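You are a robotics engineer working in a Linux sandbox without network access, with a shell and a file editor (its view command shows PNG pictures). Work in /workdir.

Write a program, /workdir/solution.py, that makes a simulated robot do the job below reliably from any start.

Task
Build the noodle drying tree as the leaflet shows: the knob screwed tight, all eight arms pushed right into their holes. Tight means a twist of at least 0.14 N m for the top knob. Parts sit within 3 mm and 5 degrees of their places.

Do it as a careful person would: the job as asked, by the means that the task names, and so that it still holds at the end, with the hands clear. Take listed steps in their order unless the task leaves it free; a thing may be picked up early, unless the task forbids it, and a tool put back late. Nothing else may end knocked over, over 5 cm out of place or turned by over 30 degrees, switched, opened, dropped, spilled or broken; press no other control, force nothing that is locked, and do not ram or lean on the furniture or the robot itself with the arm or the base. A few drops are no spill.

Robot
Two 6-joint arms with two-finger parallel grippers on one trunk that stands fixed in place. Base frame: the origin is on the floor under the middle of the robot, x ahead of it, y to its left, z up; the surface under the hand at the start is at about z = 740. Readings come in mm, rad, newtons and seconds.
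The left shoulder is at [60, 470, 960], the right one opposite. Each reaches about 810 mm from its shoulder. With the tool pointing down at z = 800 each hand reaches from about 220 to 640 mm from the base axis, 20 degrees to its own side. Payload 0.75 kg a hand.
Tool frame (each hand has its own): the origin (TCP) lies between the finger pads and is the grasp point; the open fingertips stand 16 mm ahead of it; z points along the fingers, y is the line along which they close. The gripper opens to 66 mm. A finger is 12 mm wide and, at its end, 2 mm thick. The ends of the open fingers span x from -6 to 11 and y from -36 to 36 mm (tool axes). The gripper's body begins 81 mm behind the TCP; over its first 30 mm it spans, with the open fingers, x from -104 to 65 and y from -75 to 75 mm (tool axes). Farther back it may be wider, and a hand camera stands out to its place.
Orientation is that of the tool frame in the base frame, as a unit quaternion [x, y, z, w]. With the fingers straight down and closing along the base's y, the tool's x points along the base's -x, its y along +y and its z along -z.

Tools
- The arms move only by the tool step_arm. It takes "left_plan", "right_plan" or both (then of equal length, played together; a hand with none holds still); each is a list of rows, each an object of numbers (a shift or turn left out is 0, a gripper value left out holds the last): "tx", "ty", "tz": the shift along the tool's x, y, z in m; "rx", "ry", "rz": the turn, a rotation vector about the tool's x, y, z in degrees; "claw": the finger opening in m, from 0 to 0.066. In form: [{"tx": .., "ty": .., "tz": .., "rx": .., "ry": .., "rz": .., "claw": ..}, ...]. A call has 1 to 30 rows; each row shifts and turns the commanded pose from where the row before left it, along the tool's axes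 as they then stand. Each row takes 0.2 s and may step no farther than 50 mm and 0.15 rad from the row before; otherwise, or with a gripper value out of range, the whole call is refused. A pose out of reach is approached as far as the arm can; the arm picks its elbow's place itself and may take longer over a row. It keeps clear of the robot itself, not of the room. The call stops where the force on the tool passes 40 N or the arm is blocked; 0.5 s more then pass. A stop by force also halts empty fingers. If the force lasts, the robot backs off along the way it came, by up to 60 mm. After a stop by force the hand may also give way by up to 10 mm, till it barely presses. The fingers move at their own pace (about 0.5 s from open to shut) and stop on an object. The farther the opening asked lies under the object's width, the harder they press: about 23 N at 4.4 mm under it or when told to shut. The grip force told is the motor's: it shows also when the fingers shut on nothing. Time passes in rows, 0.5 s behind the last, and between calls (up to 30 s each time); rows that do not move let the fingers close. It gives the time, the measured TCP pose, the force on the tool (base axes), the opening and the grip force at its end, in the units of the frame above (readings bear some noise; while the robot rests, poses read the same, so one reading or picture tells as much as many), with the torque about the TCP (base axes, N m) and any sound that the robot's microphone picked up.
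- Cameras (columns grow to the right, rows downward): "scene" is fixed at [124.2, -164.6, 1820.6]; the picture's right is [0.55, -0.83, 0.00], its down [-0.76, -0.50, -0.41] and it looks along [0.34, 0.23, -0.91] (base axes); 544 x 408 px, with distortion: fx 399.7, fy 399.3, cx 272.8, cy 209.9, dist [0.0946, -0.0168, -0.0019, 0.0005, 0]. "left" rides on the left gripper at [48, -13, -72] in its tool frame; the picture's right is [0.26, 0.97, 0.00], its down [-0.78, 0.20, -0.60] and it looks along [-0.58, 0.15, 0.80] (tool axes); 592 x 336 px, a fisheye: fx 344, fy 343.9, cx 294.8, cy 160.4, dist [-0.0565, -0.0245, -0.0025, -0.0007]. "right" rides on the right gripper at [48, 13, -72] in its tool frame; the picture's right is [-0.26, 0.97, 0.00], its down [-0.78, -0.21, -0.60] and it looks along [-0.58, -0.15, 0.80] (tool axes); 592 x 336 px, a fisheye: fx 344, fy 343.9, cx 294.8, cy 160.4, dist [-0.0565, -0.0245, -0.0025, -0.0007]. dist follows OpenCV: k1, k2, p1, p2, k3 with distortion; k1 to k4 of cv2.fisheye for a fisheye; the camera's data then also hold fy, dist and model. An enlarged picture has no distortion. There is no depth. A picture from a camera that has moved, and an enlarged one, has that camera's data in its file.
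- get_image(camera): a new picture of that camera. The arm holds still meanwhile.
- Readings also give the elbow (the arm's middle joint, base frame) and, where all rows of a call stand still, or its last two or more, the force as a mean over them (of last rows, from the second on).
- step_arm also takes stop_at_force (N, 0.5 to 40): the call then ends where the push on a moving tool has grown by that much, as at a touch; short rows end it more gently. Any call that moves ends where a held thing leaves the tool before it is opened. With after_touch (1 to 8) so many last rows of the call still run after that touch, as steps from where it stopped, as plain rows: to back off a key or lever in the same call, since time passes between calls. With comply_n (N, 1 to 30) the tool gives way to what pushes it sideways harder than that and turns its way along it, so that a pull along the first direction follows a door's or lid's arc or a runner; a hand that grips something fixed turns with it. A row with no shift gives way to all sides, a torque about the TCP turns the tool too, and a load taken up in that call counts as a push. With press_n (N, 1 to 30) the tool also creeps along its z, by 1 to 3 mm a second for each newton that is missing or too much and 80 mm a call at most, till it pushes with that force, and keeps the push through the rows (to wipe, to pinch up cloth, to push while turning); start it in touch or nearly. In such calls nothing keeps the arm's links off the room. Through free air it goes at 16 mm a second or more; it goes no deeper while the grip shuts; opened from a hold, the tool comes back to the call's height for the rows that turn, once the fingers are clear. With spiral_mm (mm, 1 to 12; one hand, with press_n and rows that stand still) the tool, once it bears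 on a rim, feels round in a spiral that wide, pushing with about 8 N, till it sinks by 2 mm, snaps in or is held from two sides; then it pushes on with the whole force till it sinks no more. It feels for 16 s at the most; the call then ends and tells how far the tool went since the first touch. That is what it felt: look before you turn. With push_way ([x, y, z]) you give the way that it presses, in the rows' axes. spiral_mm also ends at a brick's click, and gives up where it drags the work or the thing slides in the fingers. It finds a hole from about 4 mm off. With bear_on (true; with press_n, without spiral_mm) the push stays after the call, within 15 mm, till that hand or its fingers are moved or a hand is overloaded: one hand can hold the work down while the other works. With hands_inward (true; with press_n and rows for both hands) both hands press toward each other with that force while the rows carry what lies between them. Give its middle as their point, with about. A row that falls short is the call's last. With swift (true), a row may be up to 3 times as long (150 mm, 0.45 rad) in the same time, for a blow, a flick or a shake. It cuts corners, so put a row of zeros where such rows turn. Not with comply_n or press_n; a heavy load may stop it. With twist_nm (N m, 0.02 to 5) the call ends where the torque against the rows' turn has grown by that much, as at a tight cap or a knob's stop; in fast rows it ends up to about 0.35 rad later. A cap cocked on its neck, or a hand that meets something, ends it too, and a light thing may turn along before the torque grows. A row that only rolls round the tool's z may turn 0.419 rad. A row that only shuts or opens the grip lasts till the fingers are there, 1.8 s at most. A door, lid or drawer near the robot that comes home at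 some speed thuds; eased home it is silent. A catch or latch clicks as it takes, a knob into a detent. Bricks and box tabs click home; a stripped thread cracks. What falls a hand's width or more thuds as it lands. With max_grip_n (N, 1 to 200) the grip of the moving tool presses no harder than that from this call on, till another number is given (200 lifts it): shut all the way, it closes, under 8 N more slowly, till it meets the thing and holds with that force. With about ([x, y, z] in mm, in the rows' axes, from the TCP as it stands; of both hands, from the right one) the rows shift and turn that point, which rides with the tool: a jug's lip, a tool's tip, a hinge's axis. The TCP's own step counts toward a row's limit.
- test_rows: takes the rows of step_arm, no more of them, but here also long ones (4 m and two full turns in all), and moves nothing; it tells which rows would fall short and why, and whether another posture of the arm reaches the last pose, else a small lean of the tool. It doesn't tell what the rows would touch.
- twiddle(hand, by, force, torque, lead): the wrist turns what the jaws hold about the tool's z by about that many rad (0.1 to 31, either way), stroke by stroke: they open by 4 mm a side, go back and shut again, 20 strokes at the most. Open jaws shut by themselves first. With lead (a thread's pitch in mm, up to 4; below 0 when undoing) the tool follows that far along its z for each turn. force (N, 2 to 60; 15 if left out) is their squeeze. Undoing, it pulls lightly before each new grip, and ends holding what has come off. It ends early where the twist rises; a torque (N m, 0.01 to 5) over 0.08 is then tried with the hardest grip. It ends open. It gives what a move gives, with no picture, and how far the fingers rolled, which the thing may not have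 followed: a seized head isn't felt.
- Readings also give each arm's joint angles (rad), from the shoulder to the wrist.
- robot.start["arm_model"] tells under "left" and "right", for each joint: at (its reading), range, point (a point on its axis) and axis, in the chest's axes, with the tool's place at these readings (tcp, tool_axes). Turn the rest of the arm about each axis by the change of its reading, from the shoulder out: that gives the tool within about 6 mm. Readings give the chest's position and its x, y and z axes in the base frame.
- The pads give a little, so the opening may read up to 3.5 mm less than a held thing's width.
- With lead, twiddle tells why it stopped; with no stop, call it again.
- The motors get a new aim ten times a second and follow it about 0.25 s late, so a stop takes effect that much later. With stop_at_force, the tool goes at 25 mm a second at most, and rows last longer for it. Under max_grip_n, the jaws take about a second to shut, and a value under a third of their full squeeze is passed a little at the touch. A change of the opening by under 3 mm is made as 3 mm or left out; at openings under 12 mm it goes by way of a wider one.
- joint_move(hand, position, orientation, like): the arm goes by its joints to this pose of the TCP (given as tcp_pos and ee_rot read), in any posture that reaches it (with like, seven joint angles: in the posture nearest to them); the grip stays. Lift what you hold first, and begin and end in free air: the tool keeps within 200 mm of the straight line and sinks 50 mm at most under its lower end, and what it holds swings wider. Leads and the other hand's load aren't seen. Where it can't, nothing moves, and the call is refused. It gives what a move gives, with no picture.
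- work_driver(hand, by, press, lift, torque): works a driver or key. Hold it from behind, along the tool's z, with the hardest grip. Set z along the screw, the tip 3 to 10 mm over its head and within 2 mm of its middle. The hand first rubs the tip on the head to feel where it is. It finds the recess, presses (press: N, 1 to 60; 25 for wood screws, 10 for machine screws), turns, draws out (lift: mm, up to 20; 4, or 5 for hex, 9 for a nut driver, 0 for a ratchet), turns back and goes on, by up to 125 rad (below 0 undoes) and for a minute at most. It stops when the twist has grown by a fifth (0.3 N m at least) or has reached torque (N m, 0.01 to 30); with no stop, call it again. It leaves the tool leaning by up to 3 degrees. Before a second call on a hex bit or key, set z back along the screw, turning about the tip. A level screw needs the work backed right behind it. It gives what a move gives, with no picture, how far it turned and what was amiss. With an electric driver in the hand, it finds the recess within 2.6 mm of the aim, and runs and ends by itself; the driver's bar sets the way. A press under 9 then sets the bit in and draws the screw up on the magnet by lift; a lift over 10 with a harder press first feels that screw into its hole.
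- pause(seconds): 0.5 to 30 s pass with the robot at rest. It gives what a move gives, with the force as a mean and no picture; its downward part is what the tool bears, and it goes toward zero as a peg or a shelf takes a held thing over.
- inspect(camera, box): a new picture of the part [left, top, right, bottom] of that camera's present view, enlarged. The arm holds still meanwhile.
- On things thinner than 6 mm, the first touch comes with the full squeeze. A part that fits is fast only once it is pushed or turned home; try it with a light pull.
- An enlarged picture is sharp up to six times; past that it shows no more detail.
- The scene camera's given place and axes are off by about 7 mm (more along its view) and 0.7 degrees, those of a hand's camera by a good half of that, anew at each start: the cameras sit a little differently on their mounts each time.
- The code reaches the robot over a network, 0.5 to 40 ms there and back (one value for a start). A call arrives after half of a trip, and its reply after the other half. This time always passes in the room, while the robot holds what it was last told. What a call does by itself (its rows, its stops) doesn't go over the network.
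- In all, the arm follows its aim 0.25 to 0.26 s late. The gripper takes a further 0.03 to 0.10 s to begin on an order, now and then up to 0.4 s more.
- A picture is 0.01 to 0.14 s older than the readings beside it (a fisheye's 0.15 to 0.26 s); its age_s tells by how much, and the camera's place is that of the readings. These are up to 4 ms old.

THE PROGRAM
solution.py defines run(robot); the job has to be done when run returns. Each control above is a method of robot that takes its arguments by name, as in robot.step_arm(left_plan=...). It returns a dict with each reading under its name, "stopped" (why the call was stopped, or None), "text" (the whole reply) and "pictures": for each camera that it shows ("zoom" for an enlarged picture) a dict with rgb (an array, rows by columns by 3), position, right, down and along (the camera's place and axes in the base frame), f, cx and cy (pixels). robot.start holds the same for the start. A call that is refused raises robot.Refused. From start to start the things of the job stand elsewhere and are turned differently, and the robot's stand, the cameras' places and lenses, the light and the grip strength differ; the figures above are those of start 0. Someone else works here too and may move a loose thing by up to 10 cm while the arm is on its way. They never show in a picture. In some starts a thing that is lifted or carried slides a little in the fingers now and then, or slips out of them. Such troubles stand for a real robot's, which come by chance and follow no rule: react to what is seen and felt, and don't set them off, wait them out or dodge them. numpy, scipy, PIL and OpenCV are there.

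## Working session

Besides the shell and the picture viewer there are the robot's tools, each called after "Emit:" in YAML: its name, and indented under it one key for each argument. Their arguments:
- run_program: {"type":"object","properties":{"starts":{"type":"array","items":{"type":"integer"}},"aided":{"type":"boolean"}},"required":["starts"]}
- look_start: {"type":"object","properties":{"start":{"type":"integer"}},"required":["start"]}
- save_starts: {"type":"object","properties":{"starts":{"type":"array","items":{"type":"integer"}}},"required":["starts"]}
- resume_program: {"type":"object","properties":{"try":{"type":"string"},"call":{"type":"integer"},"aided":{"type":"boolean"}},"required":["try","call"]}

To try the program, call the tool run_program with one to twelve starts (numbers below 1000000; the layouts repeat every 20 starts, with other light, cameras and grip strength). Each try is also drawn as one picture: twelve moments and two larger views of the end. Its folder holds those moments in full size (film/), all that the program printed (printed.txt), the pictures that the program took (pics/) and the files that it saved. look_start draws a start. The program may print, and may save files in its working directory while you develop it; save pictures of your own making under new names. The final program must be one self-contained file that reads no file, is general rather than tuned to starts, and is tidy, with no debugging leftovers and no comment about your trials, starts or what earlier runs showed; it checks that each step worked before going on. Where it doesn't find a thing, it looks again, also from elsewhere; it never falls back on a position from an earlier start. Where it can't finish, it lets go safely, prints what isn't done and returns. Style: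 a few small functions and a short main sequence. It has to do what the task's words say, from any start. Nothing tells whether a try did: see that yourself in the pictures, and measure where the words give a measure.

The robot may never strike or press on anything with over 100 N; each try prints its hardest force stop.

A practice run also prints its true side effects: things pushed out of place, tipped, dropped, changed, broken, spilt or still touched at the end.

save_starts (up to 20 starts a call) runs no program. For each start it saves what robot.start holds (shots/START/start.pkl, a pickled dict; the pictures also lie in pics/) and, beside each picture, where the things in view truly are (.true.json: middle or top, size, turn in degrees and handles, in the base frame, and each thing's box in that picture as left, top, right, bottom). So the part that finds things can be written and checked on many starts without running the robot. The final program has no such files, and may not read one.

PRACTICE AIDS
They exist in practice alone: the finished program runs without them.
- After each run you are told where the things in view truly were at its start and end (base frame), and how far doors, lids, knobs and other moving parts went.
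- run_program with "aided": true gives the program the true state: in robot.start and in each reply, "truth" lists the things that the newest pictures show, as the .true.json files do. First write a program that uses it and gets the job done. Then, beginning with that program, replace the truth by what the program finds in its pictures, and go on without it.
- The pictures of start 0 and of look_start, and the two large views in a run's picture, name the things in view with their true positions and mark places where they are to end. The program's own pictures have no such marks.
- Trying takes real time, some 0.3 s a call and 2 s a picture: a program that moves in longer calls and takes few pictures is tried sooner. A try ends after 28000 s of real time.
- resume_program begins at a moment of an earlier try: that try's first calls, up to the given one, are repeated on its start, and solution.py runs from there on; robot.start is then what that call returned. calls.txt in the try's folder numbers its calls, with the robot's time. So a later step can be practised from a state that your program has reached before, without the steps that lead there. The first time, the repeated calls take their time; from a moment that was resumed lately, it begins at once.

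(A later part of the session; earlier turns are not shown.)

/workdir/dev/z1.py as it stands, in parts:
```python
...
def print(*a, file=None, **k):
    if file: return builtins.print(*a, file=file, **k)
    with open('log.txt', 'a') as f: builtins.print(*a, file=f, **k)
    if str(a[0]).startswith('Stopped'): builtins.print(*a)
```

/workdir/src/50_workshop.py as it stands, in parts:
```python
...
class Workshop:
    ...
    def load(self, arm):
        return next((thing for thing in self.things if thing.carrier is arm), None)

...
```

```bash
cd /workdir; cat src/60_handle*
```

```text
# ---------------------------------------------------------------- taking and carrying

# Per part, in the order of preference: the hand's leans from the part's axis in degrees (below zero with the
# camera toward the part's top), the heights on that axis to grip at, and how far toward the fingertips it lies.
GRIPS = {
    'post': ((68, 76, 84), (-46, -30, -10, 20, 42, 82), (0, 8, 12)),
    'long sleeve': ((55, 65, 75), (20, 32), (0, 6)),
    'dark hub': ((42, 48, 30), (5, 7, 9), (2, 6)),
    'short sleeve': ((45, 55, 65), (4, 10), (0, 6)),
    'red hub': ((25, 35, 15, 45), (4, 6, 8), (2, 6)),
    'washer': ((20, 30, 10, 38), (1.5, 3, 4, 5), (11.5,)),
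    'knob': ((0,), (2, 5), (8,)),
    'dowel': ((-60, 60, -75, 75, 90, -90), (20, 0, 35, 50), (7, 11, 13.5)),
}
PASSING_GRIPS = dict(GRIPS, knob=((48, 35, 60, 135), (0, 2), (8, 11)), dowel=((55, -55, 62, -62, 70, -70, 85, -85), (28, 20), (7, 11, 13.5)))
SECOND_GRIPS = dict(GRIPS, dowel=((60, -60, 45, -45, 75, -75, 30, 82, -82, 90, -90), (35, 20, 50, 61), (7, 11)))
DRAGGING_GRIPS = (68, 62, 76), (-46, -38), (0, 8)
WIDTHS = {'post': 14, 'long sleeve': 32, 'short sleeve': 32, 'dark hub': 60, 'red hub': 60, 'washer': 40, 'knob': 30, 'dowel': 9}
RELEASE = {kind: width + 12 for kind, width in WIDTHS.items()} | {'dowel': 36}
RETREAT = dict.fromkeys(WIDTHS, 45) | {'knob': 24}


class Seat:
    """A part's place on its anchor, or in the room. It may go there turned by any multiple of pitch degrees.

    It comes along -z: it is measured at the height hover, and enters its seat at the height entry.
    """

    def __init__(self, kind, anchor, place, entry, hover, pitch, lying=False):
        self.kind, self.anchor, self.place, self.lying = kind, anchor, place, lying
        self.entry, self.hover, self.pitch = entry, hover, pitch
        turns = [yawed(angle * DEG) for angle in range(0, 360, pitch)]
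        self.spins = [a @ LYING @ b for a in turns for b in turns] if lying else turns
        self.spin, self.fastened = self.spins[0], kind != 'knob'

    @property
    def T(self):
        return self.anchor.T @ self.place if self.anchor else self.place

    def above(self, height):
        return self.T @ pose([0, 0, height], self.spin)

    def tool(self, part, height):
        return self.above(height) @ inv(part.place)

    def close_in(self, part, height, tries):
        """Settle a held part at that height, with its leading end in line."""
        part.carrier.settle(self.tool(part, height), tries, backed(part.place, half_length(part.kind)), 0.4)

    def height(self, part):
        return (inv(self.T) @ part.T)[2, 3]

    def engages(self, part):
        """Whether the part is in line with the seat, and no higher than where it hovers."""
        offset = inv(self.T) @ part.T
        return norm(offset[:2, 3]) < 12 and -8 < offset[2, 3] < self.hover + 8 and offset[2, 2] > 0.95

    def take_spin_of(self, part):
        self.spin = max(self.spins, key=lambda spin: np.sum(self.T[:3, :3] @ spin * part.T[:3, :3]))

    def rest_of_way(self, part):
        """This seat for a part that engages it already, and keeps its spin."""
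        self.take_spin_of(part)
        return Seat(self.kind, self.anchor, self.place @ pose(R=self.spin), self.entry, self.height(part), 360)

    def postures(self, arm, grip):
        """The costs, spins and hovering postures with which a part in that grip can be seated, best first."""
        options, spin = [], self.spin
        for self.spin in self.spins:
            high = arm.solve(self.above(self.hover + 4) @ grip)
            low = None if high is None else arm.solve(self.above(0) @ grip)
            if low is not None:
                upward = max((self.above(0) @ grip)[2, 2] + 0.3, 0)
                options.append((strain(high) + strain(low) + 2 * np.abs(high - low).max() + 3 * upward, self.spin, high))
        self.spin = spin
        return sorted(options, key=lambda option: option[0])

    def choose(self, room, grip):
        """Settle on the best spin for which the hand's way is free; returns the hovering posture or None."""
        for _, self.spin, q in self.postures(room.arm, grip)[:16]:
            down = room.arm.straight(q, self.above(0) @ grip, 25)
            back = down and room.arm.straight(down[-1], backed(self.above(0) @ grip, RETREAT[self.kind]), 25)
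            if back and all(room.clearance(p, RELEASE[self.kind]) > 1 for p in [q] + down + back):
                return q
        return None


def run_up(part):
    """From how far the hand comes up to a part. There is little reach to spare over the stud."""
    return 27 if part.kind == 'knob' and part.entered else 55


def plan_grasp(shop, arm, part, seat, grips):
    """The best free grasp that also reaches the seat: the tool's pose in the part's frame, and the opening."""
    options, seating = [], {}
    for (i, lean), (j, height), (k, depth) in itertools.product(*map(enumerate, grips)):
        for azimuth in range(0, 360, 90 if part.kind == 'post' else 15):
            grip = pose([0, 0, height], pointing(azimuth * DEG, lean * DEG)) @ pose([-4.5 * (lean != 0), 0, -depth])
            key = i, j, k, azimuth % seat.pitch
            for side in (np.eye(4), FLIP)[:1 if part.kind in ('post', 'knob') or seat.engages(part) else 2]:
                T = part.T @ side @ grip
                q = arm.solve(T) if T[2, 2] < -0.15 else None
                if q is not None:
                    if key not in seating:
                        seating[key] = min([option[0] for option in seat.postures(arm, grip)] + [np.inf])
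                    options.append((strain(q) + seating[key] / 2 + 0.2 * (i + j + k) + 3 * abs(T[2, 1]), key, grip, side, q))
    room, later = (Room(shop, arm, [part], alone) for alone in (part.carrier is not shop.partner(arm), True))
    if isinstance(part.carrier, Arm):
        room.make_way(-RETREAT[part.kind] * part.carrier.T[:3, 2])
    blocked, routes = set(), 5
    for cost, key, grip, side, q in sorted(options, key=lambda option: option[0])[:400]:
        for opening in np.minimum(WIDTHS[part.kind] + np.array([16, 9]), OPEN):
            if cost < np.inf and routes and key not in blocked and room.clearance(q, opening) > 1.5:
                path = arm.straight(q, backed(part.T @ side @ grip, run_up(part)), 14)
                if not path or any(room.clearance(p, opening) < 3 for p in path):
                    continue
                if seat.choose(later, grip) is None:
                    blocked.add(key)
                elif room.route(path[-1], opening):
                    part.T = part.T @ side
                    return grip, opening
                else:
                    routes -= 1
                break
    return None


def holds(arm, part):
    return abs(arm.gap + 1.5 - WIDTHS[part.kind]) < 3.5


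def take(shop, arm, part, grip, opening):
    """Close the hand on a part, after a last look from just before it."""
    arm.set_gap(opening)
    shop.travel(arm, arm.solve(backed(part.T @ grip, run_up(part)), arm.solve(part.T @ grip)))
    planned = part.at
    if not confirm(shop, [shop.look(arm, np.vstack([part.corners, around(part.at, 40)]))], part, 0.3, 8):
        raise Trouble(f'the {part.kind} is no longer where it was')
    if norm(part.at - planned) > 7:
        raise Trouble(f'the {part.kind} has moved')
    T = part.T @ grip
    arm.glide(backed(T, 26))
    arm.settle(backed(T, 26), 3, along=0.4)
    arm.glide(backed(T, 3), 6)
    arm.settle(T)
    arm.set_gap(0)
    if not holds(arm, part):
        let_go(arm, part)
        raise Trouble(f'the fingers did not close on the {part.kind}')
    part.ride_on(arm)
    part.place[1, 3], part.attempts = 0, 0


def let_go(arm, part):
    arm.relax()
    arm.set_gap(RELEASE[part.kind])
    arm.glide(backed(arm.T, RETREAT[part.kind]), 8)


def carry(shop, arm, part, seat):
    """Bring a held part to hover over its seat. Returns whether the arm reaches it."""
    q = seat.choose(Room(shop, arm, alone=True), inv(part.place))
    if q is not None:
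        shop.park(shop.partner(arm))
        shop.travel(arm, q)
        arm.glide(seat.tool(part, seat.hover), 2)
    return q is not None


def places_to_put_down(shop, arm, kind, taker, avoid=()):
    """Seats on the bare table within the arm's reach, the handiest for the taker first."""
    points = np.array([(x, y, TABLE) for x in range(260, 700, 30) for y in range(-500, 560, 30)])
    standing = [thing for thing in shop.things if not isinstance(thing.carrier, Arm)]
    room = shop.room_at(points, [*standing, *avoid]) - SHAPES[kind].solids[0].radius
    cost = np.maximum(level_span(points, taker.shoulder), 480) - 2 * np.minimum(room, 30)
    best = [points[k] for k in np.argsort(cost) if room[k] > 12 and level_span(points[k], arm.shoulder) < 680][:24:2]
    upright = [Seat(kind, None, pose(point + half_length(kind) * UP), 0, 25, 15) for point in best]
    lying = [Seat(kind, None, pose(point + (WIDTHS[kind] / 2 + drop) * UP), 0, 25, 45, lying=True) for drop in (0, 6, 12) for point in best]
    return lying if kind in ('post', 'dowel') else upright + lying * (kind == 'knob')


def meeting_places(shop, giver):
    """Seats in the air over the tree, where a dowel lies across between the arms."""
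    return [Seat('dowel', None, pose([shop['post'].at[0] + x, 0, z], turn([side * giver.sign * np.pi / 2, 0, 0])), 0, 0, 15)
            for side in (-1, 1) for x, z in ((110, 1030), (40, 1060), (-30, 1080))]


def stopovers(shop, arm, seat):
    """Where an arm can leave a part that it cannot bring to its seat, so that it can be taken on from there."""
    if seat.kind == 'dowel':
        yield from meeting_places(shop, arm)
        return
    if seat.kind == 'knob':
        yield seat
    taker = shop.nearest_first(seat.T[:3, 3])[0]
    for place in places_to_put_down(shop, arm, seat.kind, taker):
        if place.lying or plan_grasp(shop, taker, Thing(seat.kind, place.T), seat, GRIPS[seat.kind]):
            yield place


def pick(shop, part, ways, lift=50):
    """Take a part in the first of the ways (arm, seat, grips) that is open. Returns the arm."""
    for arm, seat, grips in ways:
        if grasp := plan_grasp(shop, arm, part, seat, grips):
            shop.park(shop.partner(arm))
            take(shop, arm, part, *grasp)
            if lift:
                arm.glide(lifted(arm.T, lift))
            return arm
    raise Trouble(f'no hand can take the {part.kind}')


def fetch(shop, part, seat):
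    """Take a part so that it can go to its seat, or else so that it can be passed on."""
    arms = shop.nearest_first(part.at)
    part.attempts += 1
    if seat.engages(part):
        return pick(shop, part, ((arm, seat.rest_of_way(part), SECOND_GRIPS[part.kind]) for arm in arms), lift=0)
    direct = ((arm, seat, GRIPS[part.kind]) for arm in arms)
    passing = ((arm, stop, PASSING_GRIPS[part.kind]) for arm in arms for stop in stopovers(shop, arm, seat))
    return pick(shop, part, itertools.chain(direct, passing))


def put_down(shop, arm, part, seats):
    for seat in seats:
        if carry(shop, arm, part, seat):
            arm.glide(seat.tool(part, 6), 4)
            for height in 2, -1.5:
                arm.settle(seat.tool(part, height), 1)
            part.ride_on(None)
            part.sure = False
            return let_go(arm, part)
    raise Trouble(f'no place to put the {part.kind} down')


def set_aside(shop, part, avoid=()):
    """Put a part down on the bare table, clear of the things to avoid."""
    def places(arm):
        return places_to_put_down(shop, arm, part.kind, arm, avoid)

    if not isinstance(part.carrier, Arm):
        pick(shop, part, ((arm, place, PASSING_GRIPS[part.kind]) for arm in shop.nearest_first(part.at) for place in places(arm)))
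    put_down(shop, part.carrier, part, places(part.carrier))


def hand_over(shop, giver, part, seat):
    taker = shop.partner(giver)
    for meeting in meeting_places(shop, giver):
        if carry(shop, giver, part, meeting) and (grasp := plan_grasp(shop, taker, part, seat, GRIPS[part.kind])):
            giver.relax()
            take(shop, taker, part, *grasp)
            return let_go(giver, part)
    raise Trouble(f'the {part.kind} cannot change hands')
```

```bash
cd /workdir; cat src/70_build*
```

```text
# ---------------------------------------------------------------- seating a part

# For each part of the stack: the heights on the post of its middle and of where it enters, and its pitch.
STACK = {'long sleeve': (-40.5, 98.5, 15), 'dark hub': (21.5, 98.5, 90), 'short sleeve': (53.5, 98.5, 15),
         'red hub': (85.5, 98.5, 90), 'washer': (103.0, 114.5, 15), 'knob': (121.5, 114.5, 15)}
STUD_TOP, HOLE_DEPTH, THREAD_PITCH, STROKE, TIGHT, KNOB_GRIP = 114.5, 18.0, 1.0, 2.6, 0.25, 8.0
# How far each part can shift and turn on what carries it, from the base outward.
PLAY = {'post': spread(0, [0, 0, 2]), 'long sleeve': spread([0.7, 0.7, 0], 0), 'dark hub': spread(0, [0, 0, 1]),
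        'short sleeve': spread([0.7, 0.7, 0], 0), 'red hub': spread(0, [0, 0, 1]), 'washer': spread([0.3, 0.3, 0], 0),
        'knob': spread(0, 0)}
# How far out of its seat a part may measure, and how a dowel droops in its hole.
SLACK, DROOP = 2.0, 3 * DEG


def post_seat(shop):
    return Seat('post', shop['base'], pose([0, 0, half_length('post') - 8]), 24, 32, 90)


def stack_seat(shop, kind):
    middle, entry, pitch = STACK[kind]
    foot = middle - half_length(kind)
    return Seat(kind, shop['post'], pose([0, 0, middle]), entry - foot, STUD_TOP + 6 - foot, pitch)


def dowel_seats(shop, hub):
    """A hub's four seats, the far ones first."""
    holes = [hole_pose(FIRST_HOLE[hub] + k * np.pi / 2) for k in range(4)]
    seats = [Seat('dowel', shop[hub], backed(hole, HOLE_DEPTH - half_length('dowel')), HOLE_DEPTH, HOLE_DEPTH + 18, 15) for hole in holes]
    return sorted(seats, key=lambda seat: -seat.T[0, 3])


def stand_upright(shop):
    """Take the post to be upright again. It is loose in the base, and tips under the lightest push."""
    post = shop['post']
    post.place = post_seat(shop).place @ pose(R=yawed(bearing(post.place[:3, 0])))


def measure(shop, views, part, play, sway, shaky=(), tilt=0.0):
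    """Fit a part and the tree to the views. The spreads of the part, the base and the post's tilt widen if nothing fits."""
    base, stood = shop['base'], {thing: thing.place for thing in shop.things}
    riders = {thing: PLAY[kind] + spread(0, [tilt, tilt, 0]) * (kind == 'post') for kind in PLAY for thing in shop.all(kind) if thing.rides_on(base)}
    for scale in (1, 3):
        found = shop.refine(views, {base: sway * scale, **riders, part: play * scale}, shaky, 6 * scale)
        if found.pop(part) > 0.3 and max(found.values()) > 0.3:
            return
        for thing, place in stood.items():
            thing.place = place
    raise Unseen(f'the {part.kind} or the tree is not seen where it should be')


def outlook(part, seat):
    """The point to watch while a part goes into its seat, and the points to have in view."""
    height = seat.entry + 10 if part.kind == 'dowel' else seat.height(part)
    end = seat.above(height - half_length(part.kind))[:3, 3]
    return end, np.vstack([around(end, 70 if part.kind == 'dowel' else 50), part.corners[norm(part.corners - end) < 160]])


def sight(shop, arm, part, seat):
    """Measure a held part against the tree, with the other hand's camera from two sides. Returns its last view."""
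    observer, (end, points), views, level = shop.partner(arm), outlook(part, seat), [], part.kind == 'dowel'
    arm.relax()
    for azimuth, dip, distance in ((-25, 15, 240), (25, 55, 240)) if level else ((45, 20, 200), (-25, 20, 200)):
        shop.watch(observer, [end], azimuth, dip, distance, [part, *shop.all('post'), shop['base']], views)
        views.append(shop.look(observer, points))
    play = spread(3, 0 if part.kind == 'knob' else 3)
    measure(shop, views + [shop.look(arm)], part, play, spread([3, 3, 2], [0, 0, 1]), views, 0.5 * level)
    return views[-1]


def wiggle(arm, part, seat, height):
    """Push on toward that height in small circles."""
    T = seat.tool(part, height)
    path = [arm.solve(pose(seat.T[:3, :3] @ yawed(a) @ [1.5, 0, 0]) @ T, arm.q) for a in np.arange(13)]
    arm.follow([q for q in path if q is not None] + [arm.solve(T, arm.q)])


def enter(arm, part, seat):
    """Start a held part into its seat. The knob catches on the stud by a light push."""
    seat.close_in(part, seat.hover, 2)
    arm.glide(seat.tool(part, seat.entry + 6), 3)
    seat.close_in(part, seat.entry + 3.5, 8)
    seat.close_in(part, seat.entry - 3.5, 1)
    if part.kind not in ('knob', 'dowel'):
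        arm.glide(seat.tool(part, seat.entry - 9), 1.5)
        if seat.height(part) > seat.entry - 5:
            wiggle(arm, part, seat, seat.entry - 10)
            if seat.height(part) > seat.entry - 5:
                back_out(arm, part, seat)
    part.entered = True


def back_out(arm, part, seat):
    arm.glide(seat.tool(part, seat.hover), 4)
    part.entered = False
    raise Trouble(f'the {part.kind} did not go in')


def height_seen(shop, dowel, seat, view):
    """A held dowel's height over its seat, by another look from where the view was taken."""
    again = shop.look(view.arm, outlook(dowel, seat)[1])
    again.T = view.T @ inv(view.told) @ again.told
    measure(shop, [again], dowel, spread(0.5, 1), spread([0.7, 0.7, 0], 0), tilt=2.0)
    return seat.height(dowel)


def push_in(shop, arm, dowel, seat, view):
    """Push a dowel to the bottom of its hole, following the hole as the post tips, and ease the post back."""
    height = seat.height(dowel)
    for k in range(7):
        arm.glide(seat.tool(dowel, max(height - (5 if height > seat.entry - 5 else 9), -2 - k / 2)), 1.5)
        height = height_seen(shop, dowel, seat, view)
        if height < 0.7 or (k > 1 and height > seat.entry - 4):
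            break
    stand_upright(shop)
    if height > seat.entry - 8:
        back_out(arm, dowel, seat)
    if seat.height(dowel) < height - 3:
        arm.glide(seat.tool(dowel, height - 1.5), 1.5)


def lower(arm, part, seat):
    for height in [*np.arange(seat.height(part) - 30, 8, -30), -2.5]:
        arm.glide(seat.tool(part, height), 5)


def regrip(shop, arm, knob):
    """Roll back with open fingers and take the knob again where it is seen: the post is loose, and leans."""
    knob.ride_on(None)
    arm.set_gap(WIDTHS['knob'] + 16)
    arm.roll(STROKE)
    if not confirm(shop, [shop.look(arm)], knob, 0.25, 8):
        raise Trouble('the knob is not seen between the fingers')
    arm.settle(pose(knob.at + KNOB_GRIP * UP, arm.T[:3, :3]))
    arm.relax()
    arm.set_gap(0)
    knob.ride_on(arm)
    if not holds(arm, knob):
        raise Trouble('the knob is no longer between the fingers')


def tighten(arm, knob):
    """Turn on in small steps. Returns whether the twist got high enough."""
    for _ in range(12):
        if arm.roll(arm.command[5] - 0.04) or not holds(arm, knob):
            break
        if abs(arm.call('pause', seconds=0.5)[f'{arm.side}_moment'][2]) > TIGHT:
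            return True
    return False


def screw_down(shop, arm, knob):
    """Turn the knob stroke by stroke till it resists, then tighten it."""
    for _ in range(14):
        arm.relax()
        start = arm.q[5]
        resists = arm.roll(-STROKE, 0.25, twist_nm=0.08)
        knob.T = lifted(knob.T, -THREAD_PITCH * (start - arm.q[5]) / (2 * np.pi))
        if resists and holds(arm, knob) and tighten(arm, knob):
            arm.roll(arm.command[5] + 0.05, 0.03)
            return
        regrip(shop, arm, knob)
    knob.entered = False
    raise Trouble('the knob does not get tight')


def seat_part(shop, arm, part, seat):
    """Put a held part in its seat and let go, or else pass it on. A knob held aslant is only started on the stud."""
    if not seat.engages(part) and not carry(shop, arm, part, seat):
        return hand_over(shop, arm, part, seat) if part.kind == 'dowel' else put_down(shop, arm, part, stopovers(shop, arm, seat))
    seat.take_spin_of(part)
    view = sight(shop, arm, part, seat)
    if not part.entered or seat.height(part) > seat.entry + 1:
        enter(arm, part, seat)
    if part.kind == 'dowel':
        push_in(shop, arm, part, seat, view)
    shop.park(view.arm)
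    if part.kind == 'knob' and part.axis @ arm.T[:3, 2] < -0.95:
        screw_down(shop, arm, part)
        seat.fastened = True
    elif part.kind not in ('knob', 'dowel'):
        lower(arm, part, seat)
    part.ride_on(seat.anchor)
    let_go(arm, part)


def see_on_post(shop, arm, part, seat):
    """Measure a part of the stack. It may have stayed where the hand left it, or slid on."""
    poses = [seat.above(height) for height in np.arange(0, max(seat.height(part), 0) + 5, 5)]
    points = np.vstack([apply(T, part.shape.corners) for T in poses])
    shop.watch(arm, [points.mean(0)], 0, 20, 200 + 0.6 * np.ptp(points[:, 2]), [part, seat.anchor, *shop.all('post')])
    view = shop.look(arm, np.vstack([points, around(apply(poses[0], -half_length(part.kind) * UP), 60)]))
    likeliest(shop, [view], part, poses, spread(2, [0.5, 0.5, 2]))
    part.T = min(poses, key=lambda T: norm(T[:3, 3] - part.at))
    measure(shop, [view], part, spread([0.4, 0.4, 3], [0, 0, 2]), spread([2, 2, 0], [0, 0, 1]), [view])
    part.T = seat.above(seat.height(part) * (seat.height(part) > SLACK))


def see_in_hub(shop, arm, dowel, seat):
    """Measure a dowel in its hole, where it droops: first its line, then where on that line it ends."""
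    stand_upright(shop)
    foot, views = seat.above(0) @ dowel.pivot, []
    dowel.T = nudged(foot, np.r_[0, 0, 0, DROOP * np.cross(UP, foot[:3, 2])]) @ inv(dowel.pivot)
    ends = apply(dowel.T, [[0, 0, -40], [0, 0, 75]])
    for azimuth, dip in (0, 70), (20, 30):
        shop.watch(arm, ends, azimuth, dip, 290, [dowel], views)
        views.append(shop.look(arm, np.vstack([around(ends[1], 25), around(seat.anchor.at, 45)])))
    measure(shop, views, dowel, spread(0.5, [2, 2, 3]), spread([2, 2, 0.5], [0, 0, 1]), views, 0.5)
    dowel.shape = DOWEL_END
    likeliest(shop, views, dowel, [backed(dowel.T, -height) for height in range(-2, 13, 2)], spread(1, 0), 3)
    dowel.shape = SHAPES['dowel']


def is_seated(shop, part, seat):
    """Look at a part that has been let go in its seat."""
    arm, base = shop.nearest_first(part.at)[0], shop['base']
    part.ride_on(seat.anchor)
    base.T = lifted(base.T, TABLE + half_length('base') - base.at[2])
    shop.park(shop.partner(arm))
    try:
        (see_in_hub if part.kind == 'dowel' else see_on_post)(shop, arm, part, seat)
    except Unseen:
        shop.lose(part)
        raise
    seated = seat.fastened and seat.height(part) < SLACK
    part.ride_on(seat.anchor if seated else None)
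    return seated


def give_up_grip(shop, part, seat):
    """Leave a held part in its seat if it has gone in some way, else on the table."""
    arm = part.carrier
    if not part.entered or part.kind == 'dowel' and seat.height(part) > 8:
        if part.entered:
            arm.glide(seat.tool(part, seat.hover), 4)
        return set_aside(shop, part)
    part.ride_on(seat.anchor)
    let_go(arm, part)


def mount(shop, seat):
    """Take the next step toward having a part in the seat. Returns whether it is there."""
    part = next((t for t in shop.all(seat.kind) if isinstance(t.carrier, Arm) or seat.engages(t)), None)
    if part is None:
        fetch(shop, find(shop, seat.kind), seat)
    elif isinstance(part.carrier, Arm):
        part.attempts += 1
        if part.attempts > 3:
            give_up_grip(shop, part, seat)
        else:
            seat_part(shop, part.carrier, part, seat)
    elif is_seated(shop, part, seat):
        return True
    else:
        fetch(shop, part, seat)
    return False


# ---------------------------------------------------------------- the job

def work_spot(shop):
    """Where the base should stand for a hand to reach down on the knob, and the parts that are in its way there."""
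    base, boards = shop['base'], [thing for thing in shop.things if 'board' in thing.kind]
    parts = [thing for thing in shop.things if thing.kind in STACK]
    shifts = np.array([(0, 0, 0)] + [(x, y, 0) for x in range(-280, 100, 10) for y in range(-280, 281, 10)])
    rim = apply(base.T, frame(150, 150, 0).outline(UP, 15)[0])
    left, right = (level_span(base.at + shifts, arm.shoulder) for arm in (shop.left, shop.right))
    reach, near = np.minimum(left, right + 10), base.at[0] + shifts[:, 0]
    overhang = (shop.table_edge + 8 - rim[:, 0].min() - shifts[:, 0]).clip(0)
    cost = reach.clip(490) + 3 * (reach - 525).clip(0) + 0.3 * np.maximum(left, right) + 2 * (left - 630).clip(0) + 1.5 * overhang
    cost += 3 * (max(335, shop.table_edge + 75) - near).clip(0) + 30 - shop.room_at(rim + shifts[:, None], parts, 99).min(1).clip(0, 30)
    free, best = shop.room_at(rim + shifts[:, None], boards, 45).min(1), (cost[0] - 20, shifts[0], [])
    for k in np.argsort(cost):
        way = rim + np.linspace(0, shifts[k], 15)[:, None]
        if cost[k] < best[0] and free[k] > 8 and shop.room_at(way, boards, 45).min() > min(free[0] - 1, 8):
            blocking = [part for part in parts if part.shape.distance(apply(inv(part.T), way[1:].reshape(-1, 3) * [1, 1, 0] + part.at * UP)) < 6]
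            best = min(best, (cost[k] + 50 * len(blocking), shifts[k], blocking), key=lambda option: option[0])
    return best[1:]


def move_tree(shop):
    """Take the next step toward having the base at the work spot. Returns whether it stands there."""
    locate_base(shop)
    shift, blocking = work_spot(shop)
    if part := shop.load(shop.left) or shop.load(shop.right) or (blocking and locate(shop, blocking[0])):
        set_aside(shop, part, [Thing('base', pose(share * shift) @ shop['base'].T) for share in (0.5, 1)])
    elif shift.any() and not blocking:
        drag(shop, shift)
    return not shift.any()


def drag(shop, shift):
    """Drag the base by the post. The arm gives under the load, so a second pull makes up for what is missing."""
    base, post, level = shop['base'], shop['post'], np.array([1, 1, 0, 0, 0, 0])
    place, seat = post.place, Seat('post', None, pose(shift) @ post.T, 0, 0, 360)
    try:
        arm = pick(shop, post, ((arm, seat, DRAGGING_GRIPS) for arm in shop.nearest_first(seat.T[:3, 3])), lift=0)
    finally:
        post.carrier, post.place = base, place
    start, goal = arm.T, pose(shift) @ arm.T
    try:
        arm.glide(goal, 6)
        arm.glide(nudged(goal, gap_to(arm.T, goal) * level), 3)
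    finally:
        base.T = nudged(base.T, gap_to(start, arm.T) * level)
        let_go(arm, post)


def recover(shop, seat=None):
    """After trouble: note what has left a hand, and see whether the base has moved."""
    for arm in shop.left, shop.right:
        part = shop.load(arm)
        if part and not holds(arm, part):
            if seat and seat.engages(part) and seat.height(part) < seat.entry:
                part.ride_on(seat.anchor)
                part.T = part.T if part.kind in ('knob', 'dowel') else seat.above(0)
            else:
                shop.lose(part)
            let_go(arm, part)
    if shop.all('base') and not any(part.entered for part in shop.things if isinstance(part.carrier, Arm)):
        locate_base(shop)


def persist(shop, step, *seat, tries=16):
    """Repeat a step till it reports that it is done. Returns whether it did so at once."""
    for k in range(tries):
        try:
            if step(shop, *seat):
                return k == 0
        except Trouble as trouble:
            print(f'Trying again: {trouble}.')
            with suppress(Trouble):
                recover(shop, *seat)
    raise Hopeless('it did not work out in many tries')


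def build(shop):
    """Build the tree in the leaflet's order, naming each step as it is done."""
    persist(shop, survey, tries=3)
    persist(shop, mount, post_seat(shop))
    yield 'post'
    persist(shop, move_tree)
    for kind in STACK:
        persist(shop, mount, stack_seat(shop, kind))
        yield kind
    seats = [seat for hub in FIRST_HOLE for seat in dowel_seats(shop, hub)]
    for seat in seats:
        persist(shop, mount, seat)
        yield 'arm'
    for _ in range(4):
        if all([persist(shop, mount, seat) for seat in reversed(seats)]):
            yield 'last check of the arms'
            return
    raise Hopeless('the arms keep creeping out of their holes')


def clear_hands(shop):
    for arm in shop.left, shop.right:
        with suppress(Trouble):
            if part := shop.load(arm):
                set_aside(shop, part)
        with suppress(Trouble):
            shop.park(arm)


def run(robot):
    shop, to_do = Workshop(robot), ['post', *STACK, *['arm'] * 8, 'last check of the arms']
    try:
        for step in build(shop):
            to_do.remove(step)
    except Hopeless as reason:
        print(f'Stopped: {reason}. Not done: {", ".join(to_do)}.')
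    clear_hands(shop)
```

```bash
cd /workdir; cat dev/z1.py dev/res.sh dev/build.sh dev/hooks.py dev/guard.py dev/lg.sh dev/r1.py
```

```text
# ======== logging of a whole run
def _now(shop): return f'[{shop.robot.n} t{shop.left.readings["time_s"]:.0f} c{time.process_time():.0f}]'
def _truth(shop, kinds, near=None):
    out = ''
    for t in shop.robot.last_truth or []:
        k = NAMES.get(t['name'], t['name'])
        if k in kinds and (near is None or k != 'dowel' or norm(np.array(t['centre']) - near) < 30):
            out += f" | TRUE {k} {t['centre']} y{t['yaw']} t{t['tilt']} {t['foot_top_z']}"
    return out
def _wrap(name, before=None, after=None):
    f = globals()[name]
    def g(*a, **k):
        if before: before(*a, **k)
        r = f(*a, **k)
        if after: after(r, *a, **k)
        return r
    globals()[name] = g
_wrap('take', lambda shop, arm, part, grip, op: print(_now(shop), f'take {part.kind} {arm.side} lean {np.degrees(np.arccos(-grip[2,2])):.0f} h {grip[2,3]:.0f} open {op:.0f} at {part.at}'),
      lambda r, shop, arm, part, grip, op: print(f'     gap {arm.gap} miss {gs(gap_to(part.place, inv(grip)))}'))
_wrap('locate', None, lambda r, shop, part: print(_now(shop), 'locate', part.kind, ps(r.T) if r else None, _truth(shop, [part.kind], part.at)))
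_wrap('locate_base', None, lambda r, shop: print(_now(shop), 'base', ps(shop['base'].T), _truth(shop, ['base'])))
_wrap('work_spot', None, lambda r, shop: print('     spot', r[0], [t.kind for t in r[1]]))
_wrap('sweep', lambda shop, c: print(_now(shop), 'sweep', c))
_wrap('put_down', lambda shop, arm, part, seats: print(_now(shop), 'put down', part.kind))
_wrap('screw_down', None, lambda r, shop, arm, knob: print('     screwed', arm.reading('moment'), arm.T[:3, 3]))
def _radii(shop, T=None):
    T = T or shop.robot._r.get_image(camera='scene').get('truth', []); g = {t['name']: np.array(t['centre']) for t in T}; out = []
    for t in T:
        c = np.array(t['centre']); hub = 'dark hub' if c[2] < 915 else 'red hub'
        if t['name'] == 'dowel arm' and 860 < c[2] < 975 and hub in g:
            d = c - g[hub]; out.append((hub[0], round(bearing(d) / DEG), round(float(norm(d[:2])) - 82, 1)))
    return ' '.join(f'{h}{a}:{r}' for h, a, r in sorted(out))
def _true_dowel(shop, part, seat):
    T = shop.robot.last_truth or []; hub = [t for t in T if t['name'] == seat.anchor.kind]
    ds = [t for t in T if t['name'] == 'dowel arm' and norm(np.array(t['centre']) - part.at) < 25]
    if not hub or not ds: return ''
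    d = np.array(ds[0]['centre']) - hub[0]['centre']
    return f"TRUE h {norm(d[:2]) - 82:.1f} dz {d[2]} hub {hub[0]['centre']} y{hub[0]['yaw']} dowel y{ds[0]['yaw']} t{ds[0]['tilt']}"
def _tilt(shop): return f'tilt {np.degrees(shop["post"].axis[:2])}'
_wrap('height_seen', None, lambda r, shop, part, seat, view: print(_now(shop), f'  height {r:.1f} off {(inv(seat.T) @ part.T)[:2, 3]} {_tilt(shop)}', _true_dowel(shop, part, seat)))
_wrap('is_seated', None, lambda r, shop, part, seat: print(_now(shop), 'seated', part.kind, r, (inv(seat.T) @ part.T)[:3, 3],
      _true_dowel(shop, part, seat) + ' ALL ' + (_radii(shop) if AIDED[0] else '') if part.kind == 'dowel' else _truth(shop, [part.kind, 'post'], part.at)))
_measure = measure
def measure(shop, views, part, *a, **k):
    caller = traceback.extract_stack()[-2].name
    if caller == 'see_in_hub': dump((shop, views, part, shop.robot.last_truth), f'sea_{shop.robot.n}.pkl')
    return _measure(shop, views, part, *a, **k)
AIDED = [False]
_wrap('recover', lambda shop, *a: print('     at', '>'.join(f.name for f in traceback.extract_tb(sys.exc_info()[2])[1:] if f.name != 'g')))
import sys
_refine = Workshop.refine
def refine(shop, views, loose, shaky=(), reach=6.0):
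    before = {t: t.T for t in loose}
    r = _refine(shop, views, loose, shaky, reach)
    caller = [f.name for f in traceback.extract_stack() if f.name not in ('g', 'refine', 'agreement')]
    if caller[-2:] == ['measure'] * 2: caller.pop()
    if caller[-1] == 'measure' or caller[-2] in ('take', 'locate', 'locate_base', 'regrip'):
        ts = list(loose); ts = [ts[0]] + ts[1:][-1:] if len(ts) < 3 or ts[-1].kind not in PLAY or isinstance(ts[-1].carrier, Arm) else [ts[0], ts[-1]]
        print('       fit', caller[-2], ' | '.join(f'{t.kind} {r[t]:.2f} d {gs(gap_to(before[t], t.T))}' for t in ts))
        dbg(shop, views, list(loose), '_' + caller[-2])
    return r
Workshop.refine = refine
_persist = persist
RESUME = None
def persist(shop, step, *seat, **k):
    shop.step_no = getattr(shop, 'step_no', 0) + 1
    if shop.step_no <= getattr(shop, 'skip', 0): return True
    def counted(shop, *seat):
        shop.sub_no = getattr(shop, 'sub_no', 0) + 1
        shop.step_no -= 1; shop.n_calls = shop.robot.n; dump(shop, f'cp_c{shop.robot.n}.pkl'); shop.step_no += 1
        return step(shop, *seat)
    r = _persist(shop, counted, *seat, **k)
    if step is survey: print('survey', [(t.kind, t.at.round().tolist()) for t in shop.things if t.kind != 'dowel'], 'edge', shop.table_edge)
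    checkpoint(shop, shop.step_no)
    if shop.step_no >= STOP_AFTER: raise Hopeless('enough')
    return r
STOP_AFTER = 99
_Workshop_init = Workshop.__init__
def _init(self, robot):
    if RESUME:
        old = resume(robot, *RESUME); self.__dict__ = old.__dict__; self.skip, self.step_no = old.step_no, 0
        for t in self.things: t.attempts = getattr(t, 'attempts', 0)
    else: _Workshop_init(self, Counted(robot))
    SHOP[:] = [self]; AIDED[0] = 'truth' in robot.start or bool(RESUME)
Workshop.__init__ = _init
_spot = spot
def spot(shop, views, kind, poses, least):
    if traceback.extract_stack()[-2].name == 'locate':
        poses = list(poses); dump((shop, views, kind, poses), f'loc_{shop.robot.n}.pkl')
    return _spot(shop, views, kind, poses, least)
_follow = Arm.follow
def follow(arm, path, learn=0.0):
    q0 = arm.q
    try: _follow(arm, path, learn)
    finally:
        names = [f.name for f in traceback.extract_stack() if f.name not in ('g', 'follow')]
        g = gap_to(arm.forward(path[-1]), arm.T)
        with open('leads.pkl', 'ab') as f: pickle.dump(dict(n=arm.robot.n, side=arm.side, names=names[-3:], q0=q0 - arm.offset, path=np.array(path) - arm.offset, command=arm.command, q=arm.q - arm.offset, learn=learn, load=SHOP[0].load(arm) is not None), f)
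        with open('moves.txt', 'a') as f:
            print(arm.robot.n, arm.side[0], '>'.join(names[-3:]), f'len {norm(gap_to(arm.forward(q0), arm.forward(path[-1]))[:3]):.1f} miss {g[:3].round(1)} {norm(g[3:]) / DEG:.1f} dq {((arm.q - path[-1]) / DEG).round(2)} F {arm.reading("ft_force")} gap {arm.gap}', file=f)
Arm.follow = follow
_set_gap = Arm.set_gap
def set_gap(arm, gap):
    T = arm.T; _set_gap(arm, gap)
    with open('moves.txt', 'a') as f: print(arm.robot.n, arm.side[0], f'set_gap {gap:.0f} -> {arm.gap} moved {gap_to(T, arm.T)[:3].round(1)} F {arm.reading("ft_force")}', file=f)
Arm.set_gap = set_gap
_roll = Arm.roll
def roll(arm, to, step=0.4, **o):
    T = arm.T; r = _roll(arm, to, step, **o)
    with open('moves.txt', 'a') as f: print(arm.robot.n, arm.side[0], f'roll {to:.2f} -> {arm.q[5]:.2f} {r} moved {gap_to(T, arm.T)[:3].round(1)} F {arm.reading("ft_force")} M {arm.reading("moment")}', file=f)
    return r
Arm.roll = roll
_look = Workshop.look
def look(shop, arm, points=None):
    v = _look(shop, arm, points); os.makedirs('views', exist_ok=True)
    dump(dict(side=arm.side, angles=v.angles, gap=v.gap, beside=v.beside, position=list(v.picture['position']), f=v.picture['f'],
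              things=[(t.kind, t.T) for t in shop.things]), f'views/{shop.robot.n:04d}.pkl')
    return v
Workshop.look = look
import builtins
def print(*a, file=None, **k):
    if file: return builtins.print(*a, file=file, **k)
    with open('log.txt', 'a') as f: builtins.print(*a, file=f, **k)
    if str(a[0]).startswith('Stopped'): builtins.print(*a)
#!/bin/bash
# dev/res.sh RUN CHECKPOINT [STOP_AFTER]: builds the dev program resuming there and prints the call number
cd /workdir
if [ -z "$1" ]; then echo "" > /tmp/res.py; else
case $2 in c*) C="'$2'";; *) C=$2;; esac
printf "\nRESUME = ('$1', $C)\nSTOP_AFTER = ${3:-99}\n" > /tmp/res.py
grep -h "CHECKPOINT $2 " runs/$1/log.txt; fi
dev/build.sh dev/z1.py /tmp/res.py
#!/bin/bash
# no argument: the final program; else with hooks and an experiment file
cd /workdir
if [ -z "$1" ]; then cat src/*.py > solution.py; else cat src/*.py dev/hooks.py "$@" dev/guard.py > solution.py; fi
python3 -m py_compile solution.py && rm -rf __pycache__ && wc -l solution.py

# ======== development hooks (never part of the final program)
import pickle, time, os, traceback
np.set_printoptions(precision=2, suppress=True, linewidth=170)
NAMES = {'weighted tree base': 'base', 'square post': 'post', 'thick washer': 'washer', 'top knob': 'knob', 'dowel arm': 'dowel'}
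class Counted:
    def __init__(self, robot, n=0):
        self._r, self.n, self.start, self.Refused, self.last_truth = robot, n, robot.start, robot.Refused, robot.start.get('truth')
    def __getattr__(self, name):
        f = getattr(self._r, name)
        def g(**kw):
            self.n += 1
            r = f(**kw)
            if r.get('truth'): self.last_truth = r['truth']
            return r
        return g
SHOP = []
View.__getstate__ = lambda v: {k: x for k, x in v.__dict__.items() if k not in ('lab', 'clear')}
class _P(pickle.Pickler):
    def persistent_id(self, o):
        if isinstance(o, Counted): return 'robot'
        if isinstance(o, type) and o.__name__ in globals() and globals()[o.__name__] is o and o.__name__ in ('Workshop','Arm','Thing','View','Lens','Shape','Solid','Job','Seat'): return 'cls:' + o.__name__
        for k, v in SHAPES.items():
            if o is v: return 'shape:' + k
        if o is FOREARM_SHAPE: return 'g:FOREARM_SHAPE'
        for k in (1,-1):
            if o is FINGERS[k]: return 'e:FINGERS[%d]'%k
        for k in PALM:
            if o is PALM[k]: return 'e:PALM[%r]'%k
class _U(pickle.Unpickler):
    def persistent_load(self, pid):
        if pid == 'robot': return self.robot
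        a, b = pid.split(':')
        return SHAPES[b] if a == 'shape' else eval(b) if a=='e' else globals()[b]
def dump(obj, name):
    with open(name, 'wb') as f: _P(f).dump(obj)
def load(name, robot=None):
    with open(name, 'rb') as f:
        u = _U(f); u.robot = robot; return u.load()
def checkpoint(shop, name):
    shop.n_calls = shop.robot.n
    dump(shop, f'cp_{name}.pkl'); print(f'CHECKPOINT {name} at call {shop.robot.n} t={shop.left.readings["time_s"]:.0f} cpu={time.process_time():.0f}')
def resume(robot, run, name):
    robot = Counted(robot); shop = load(f'/workdir/runs/{run}/cp_{name}.pkl', robot); robot.n = shop.n_calls; SHOP[:] = [shop]
    return shop
def true_things(truth):
    out = []
    for t in truth:
        n = NAMES.get(t['name'], t['name']); a = np.radians(t['yaw']); c = np.array(t['centre'], float)
        if n not in SHAPES: continue
        if n == 'dowel': c[2] = 762.5; out.append(Thing(n, pose(c, yawed(a) @ turn([0, np.pi / 2, 0]))))
        elif n == 'post':
            out.append(Thing(n, pose(c, yawed(a + np.pi / 2) @ turn([0, np.pi / 2, 0]))))
            out.append(Thing('parts board', pose(c + yawed(a + np.pi / 2) @ [-3, -115, -21], yawed(a + np.pi / 2))))
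        else:
            if n == 'washer': c[2] = t['foot_top_z'][0] + 4.5
            out.append(Thing(n, pose(c, yawed(a))))
    D = np.array([t.at for t in out if t.kind == 'dowel'])
    if len(D) > 1:
        d = D[D[:, 1].argmax()] - D[D[:, 1].argmin()]
        out.append(Thing('dowel board', pose([*D.mean(0)[:2], 744], yawed(bearing(d) - np.pi / 2))))
    return out
def show_truth(shop, *kinds, look=True):
    T = shop.robot.get_image(camera='scene').get('truth', []) if look else shop.robot.last_truth or []
    for t in T:
        if NAMES.get(t['name'], t['name']) in kinds: print('   TRUTH', t['name'], t['centre'], 'yaw', t['yaw'], 'tilt', t['tilt'], t['foot_top_z'])
def draw(view, things, scale=1, color=(0, 255, 0)):
    im = cv2.resize(view.picture['rgb'][:, :, ::-1].copy(), None, fx=scale, fy=scale, interpolation=cv2.INTER_CUBIC)
    items = [(t.shape, inv(view.T) @ t.T) if isinstance(t, Thing) else t for t in things]
    for s, M in items:
        for u in (view.outline(s, M, [i for i in items if i[0] is not s or i[1] is not M], 6.0 / scale)[1] + 0.5) * scale - 0.5:
            cv2.circle(im, tuple((u * 16).round().astype(int)), 10, color, -1, cv2.LINE_AA, 4)
    return im
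def dbg(shop, views, things, tag=''):
    os.makedirs('dbg', exist_ok=True)
    for k, v in enumerate(views): cv2.imwrite(f'dbg/{shop.robot.n:04d}_{k}{tag}.jpg', draw(v, things), [1, 90])
def ps(T): return f'{T[:3,3]} z{T[:3,2]} yaw {np.degrees(bearing(T[:3,0])):.1f}'
def gs(g): return f'{g[:3]} {np.degrees(g[3:])}'
_run = run
def run(robot):
    try: _run(robot)
    except Exception:
        if SHOP: checkpoint(SHOP[0], 'crash')
        raise
#!/bin/bash
# dev/lg.sh RUN [FROM_CHECKPOINT]: the log without the routine lines
cd /workdir
if [ -z "$2" ]; then cat runs/$1/log.txt; else sed -n "/CHECKPOINT $2 /,\$p" runs/$1/log.txt; fi | grep -v "fit locate\|locate dowel \[\|^     gap\|fit take\|\] base \[\|fit height\|fit regrip\|fit see_\|fit is_seated" | cut -c1-${W:-200}
# helpers for looking at a finished run
exec(open('/workdir/dev/lib.py').read())
from PIL import Image
def cp(run, name):
    shop = load(f'/workdir/runs/{run}/cp_{name}.pkl'); SHOP[:] = [shop]; return shop
def pictures(run):
    calls = [int(l.split()[0]) for l in open(f'/workdir/runs/{run}/calls.txt') if l.split()[-1] in ('inspect', 'get_image')]
    files = sorted((f for f in glob.glob(f'/workdir/runs/{run}/pics/*.json') if 'true' not in f and not os.path.basename(f).startswith('000')), key=lambda f: int(os.path.basename(f).split('_')[0]))
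    return dict(zip(calls[-len(files):], files))
def view(run, n, shop):
    f = pictures(run)[n]; pic = json.load(open(f)); pic['rgb'] = np.array(Image.open(f[:-4] + 'png').convert('RGB')); v = View(pic)
    meta = f'/workdir/runs/{run}/views/{n:04d}.pkl'
    if os.path.exists(meta):
        m = load(meta); v.arm = getattr(shop, m['side']); v.angles, v.gap, v.beside = m['angles'], m['gap'], m['beside']; v.then = m['things']
    else:
        L = []
        with open(f'/workdir/runs/{run}/leads.pkl', 'rb') as fh:
            try:
                while True: L.append(pickle.load(fh))
            except EOFError: pass
        last = [l for l in L if l['n'] < n][-1]; a = v.arm = getattr(shop, last['side'])
        v.angles = min(a.postures(a.mount @ pose(-a.shoulder) @ v.told @ inv(a.told_camera)), key=lambda q: norm(q - last['q'])); v.gap = 25; v.beside = []
    v.poses = {t: t.T @ inv(t.place) for t in shop.things}
    return placed(v)
def pmap(f, items):
    import multiprocessing as mp
    cv2.setNumThreads(1)
    with mp.Pool(2) as p:
        for r in p.imap(f, items): print(r, flush=True)
def up(im, k=1): return cv2.resize(np.ascontiguousarray(im.transpose(1,0,2)[::-1,::-1]),None,fx=k,fy=k,interpolation=cv2.INTER_CUBIC)
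def planim(P): return up((cv2.cvtColor(P.colours/LAB_WEIGHTS,cv2.COLOR_Lab2BGR)*255).astype(np.uint8))
def grey(m): return up(np.repeat(np.uint8(np.clip(m,0,1)*255)[...,None],3,2))
```

```bash
cd /workdir; ls shots/0 shots/0/pics; python3 -c "
import json
d=json.load(open('shots/0/pics/000_scene.true.json'))
print(type(d)); 
for t in (d if isinstance(d,list) else d.get('things',[]))[:20]: print(t)
"; ls runs/050_start28; tail -30 runs/050_start28/printed.txt
```

```text
shots/0:
pics
start.pkl

shots/0/pics:
000_left.json
000_left.png
000_left.true.json
000_right.json
000_right.png
000_right.true.json
000_scene.json
000_scene.png
000_scene.true.json
<class 'dict'>
{'name': 'weighted tree base', 'centre': [566.0, 54.0, 756.0], 'size': [150.0, 150.0, 32.0], 'yaw': -13.0, 'tilt': 0, 'foot_top_z': [740.0, 772.0], 'box': [260, 171, 315, 221]}
{'name': 'square post', 'centre': [538.0, 475.0, 765.0], 'size': [14.0, 14.0, 229.0], 'yaw': -90.0, 'tilt': 90, 'foot_top_z': [758.0, 772.0], 'box': [151, 122, 198, 172]}
{'name': 'long sleeve', 'centre': [599.0, 385.0, 798.0], 'size': [32.0, 32.0, 100.0], 'yaw': 36.0, 'tilt': 0, 'foot_top_z': [748.0, 848.0], 'box': [203, 124, 218, 151]}
{'name': 'dark hub', 'centre': [385.0, 378.0, 757.0], 'size': [60.0, 60.0, 24.0], 'yaw': -66.0, 'tilt': 10, 'foot_top_z': [738.0, 775.0], 'box': [160, 187, 183, 208]}
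{'name': 'short sleeve', 'centre': [701.0, 406.0, 755.0], 'size': [32.0, 32.0, 40.0], 'yaw': 93.0, 'tilt': 90, 'foot_top_z': [736.0, 775.0], 'box': [219, 112, 233, 129]}
{'name': 'red hub', 'centre': [394.0, 221.0, 758.0], 'size': [60.0, 60.0, 24.0], 'yaw': 139.0, 'tilt': 12, 'foot_top_z': [737.0, 778.0], 'box': [205, 211, 227, 233]}
{'name': 'thick washer', 'centre': [524.0, 355.0, 752.0], 'size': [40.0, 38.0, 9.0], 'yaw': -26.0, 'tilt': 0, 'foot_top_z': [748.0, 757.0], 'box': [200, 162, 213, 175]}
{'name': 'dowel arm', 'centre': [544.0, -85.0, 762.0], 'size': [140.0, 9.0, 9.0], 'yaw': 1.0, 'tilt': 0, 'foot_top_z': [758.0, 767.0], 'box': [323, 215, 347, 252]}
{'name': 'dowel arm', 'centre': [544.0, -120.0, 762.0], 'size': [140.0, 9.0, 9.0], 'yaw': 1.0, 'tilt': 0, 'foot_top_z': [758.0, 767.0], 'box': [336, 220, 357, 256]}
{'name': 'dowel arm', 'centre': [545.0, -155.0, 762.0], 'size': [140.0, 9.0, 9.0], 'yaw': 1.0, 'tilt': 0, 'foot_top_z': [758.0, 767.0], 'box': [343, 227, 369, 269]}
{'name': 'dowel arm', 'centre': [545.0, -190.0, 762.0], 'size': [140.0, 9.0, 9.0], 'yaw': 1.0, 'tilt': 0, 'foot_top_z': [758.0, 767.0], 'box': [354, 233, 380, 275]}
{'name': 'dowel arm', 'centre': [545.0, -225.0, 762.0], 'size': [140.0, 9.0, 9.0], 'yaw': 1.0, 'tilt': 0, 'foot_top_z': [758.0, 767.0], 'box': [365, 239, 392, 282]}
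{'name': 'dowel arm', 'centre': [546.0, -260.0, 762.0], 'size': [140.0, 9.0, 9.0], 'yaw': 1.0, 'tilt': 0, 'foot_top_z': [758.0, 767.0], 'box': [378, 245, 403, 289]}
{'name': 'dowel arm', 'centre': [546.0, -295.0, 762.0], 'size': [140.0, 9.0, 9.0], 'yaw': 1.0, 'tilt': 0, 'foot_top_z': [758.0, 767.0], 'box': [390, 252, 415, 297]}
{'name': 'dowel arm', 'centre': [546.0, -330.0, 762.0], 'size': [140.0, 9.0, 9.0], 'yaw': 1.0, 'tilt': 0, 'foot_top_z': [758.0, 767.0], 'box': [402, 258, 428, 304]}
{'name': 'top knob', 'centre': [505.0, 283.0, 762.0], 'size': [30.0, 29.0, 29.0], 'yaw': -111.0, 'tilt': 0, 'foot_top_z': [748.0, 777.0], 'box': [216, 177, 226, 187]}
calls.txt
cp_1.pkl
cp_10.pkl
cp_11.pkl
cp_12.pkl
cp_13.pkl
cp_14.pkl
cp_15.pkl
cp_16.pkl
cp_17.pkl
cp_18.pkl
cp_2.pkl
cp_3.pkl
cp_4.pkl
cp_5.pkl
cp_6.pkl
cp_7.pkl
cp_8.pkl
cp_9.pkl
cp_c0.pkl
cp_c1009.pkl
cp_c1018.pkl
cp_c1035.pkl
cp_c104.pkl
cp_c1063.pkl
cp_c1092.pkl
cp_c1101.pkl
cp_c1120.pkl
cp_c1143.pkl
cp_c1189.pkl
cp_c120.pkl
cp_c1202.pkl
cp_c1217.pkl
cp_c1260.pkl
cp_c1269.pkl
cp_c1286.pkl
cp_c129.pkl
cp_c1326.pkl
cp_c1335.pkl
cp_c1353.pkl
cp_c1386.pkl
cp_c1395.pkl
cp_c1403.pkl
cp_c1415.pkl
cp_c1460.pkl
cp_c1481.pkl
cp_c1502.pkl
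cp_c1560.pkl
cp_c1574.pkl
cp_c1591.pkl
cp_c160.pkl
cp_c1605.pkl
cp_c1619.pkl
cp_c1637.pkl
cp_c1660.pkl
cp_c1678.pkl
cp_c1696.pkl
cp_c1714.pkl
cp_c1737.pkl
cp_c191.pkl
cp_c199.pkl
cp_c222.pkl
cp_c229.pkl
cp_c260.pkl
cp_c301.pkl
cp_c308.pkl
cp_c341.pkl
cp_c376.pkl
cp_c383.pkl
cp_c410.pkl
cp_c439.pkl
cp_c446.pkl
cp_c474.pkl
cp_c501.pkl
cp_c508.pkl
cp_c536.pkl
cp_c563.pkl
cp_c570.pkl
cp_c601.pkl
cp_c629.pkl
cp_c648.pkl
cp_c753.pkl
cp_c758.pkl
cp_c779.pkl
cp_c828.pkl
cp_c837.pkl
cp_c854.pkl
cp_c895.pkl
cp_c936.pkl
cp_c948.pkl
cp_c973.pkl
dbg
film
film.png
leads.pkl
loc_142.pkl
loc_1453.pkl
loc_1474.pkl
loc_1495.pkl
loc_1516.pkl
loc_1553.pkl
loc_1730.pkl
loc_244.pkl
loc_323.pkl
loc_398.pkl
loc_461.pkl
loc_522.pkl
loc_586.pkl
log.txt
moves.txt
pics
printed.txt
sea_1018.pkl
sea_1101.pkl
sea_1202.pkl
sea_1269.pkl
sea_1335.pkl
sea_1395.pkl
sea_1403.pkl
sea_1411.pkl
sea_837.pkl
sea_948.pkl
solution.py
views
Stopped: it did not work out in many tries. Not done: last check of the arms.
```

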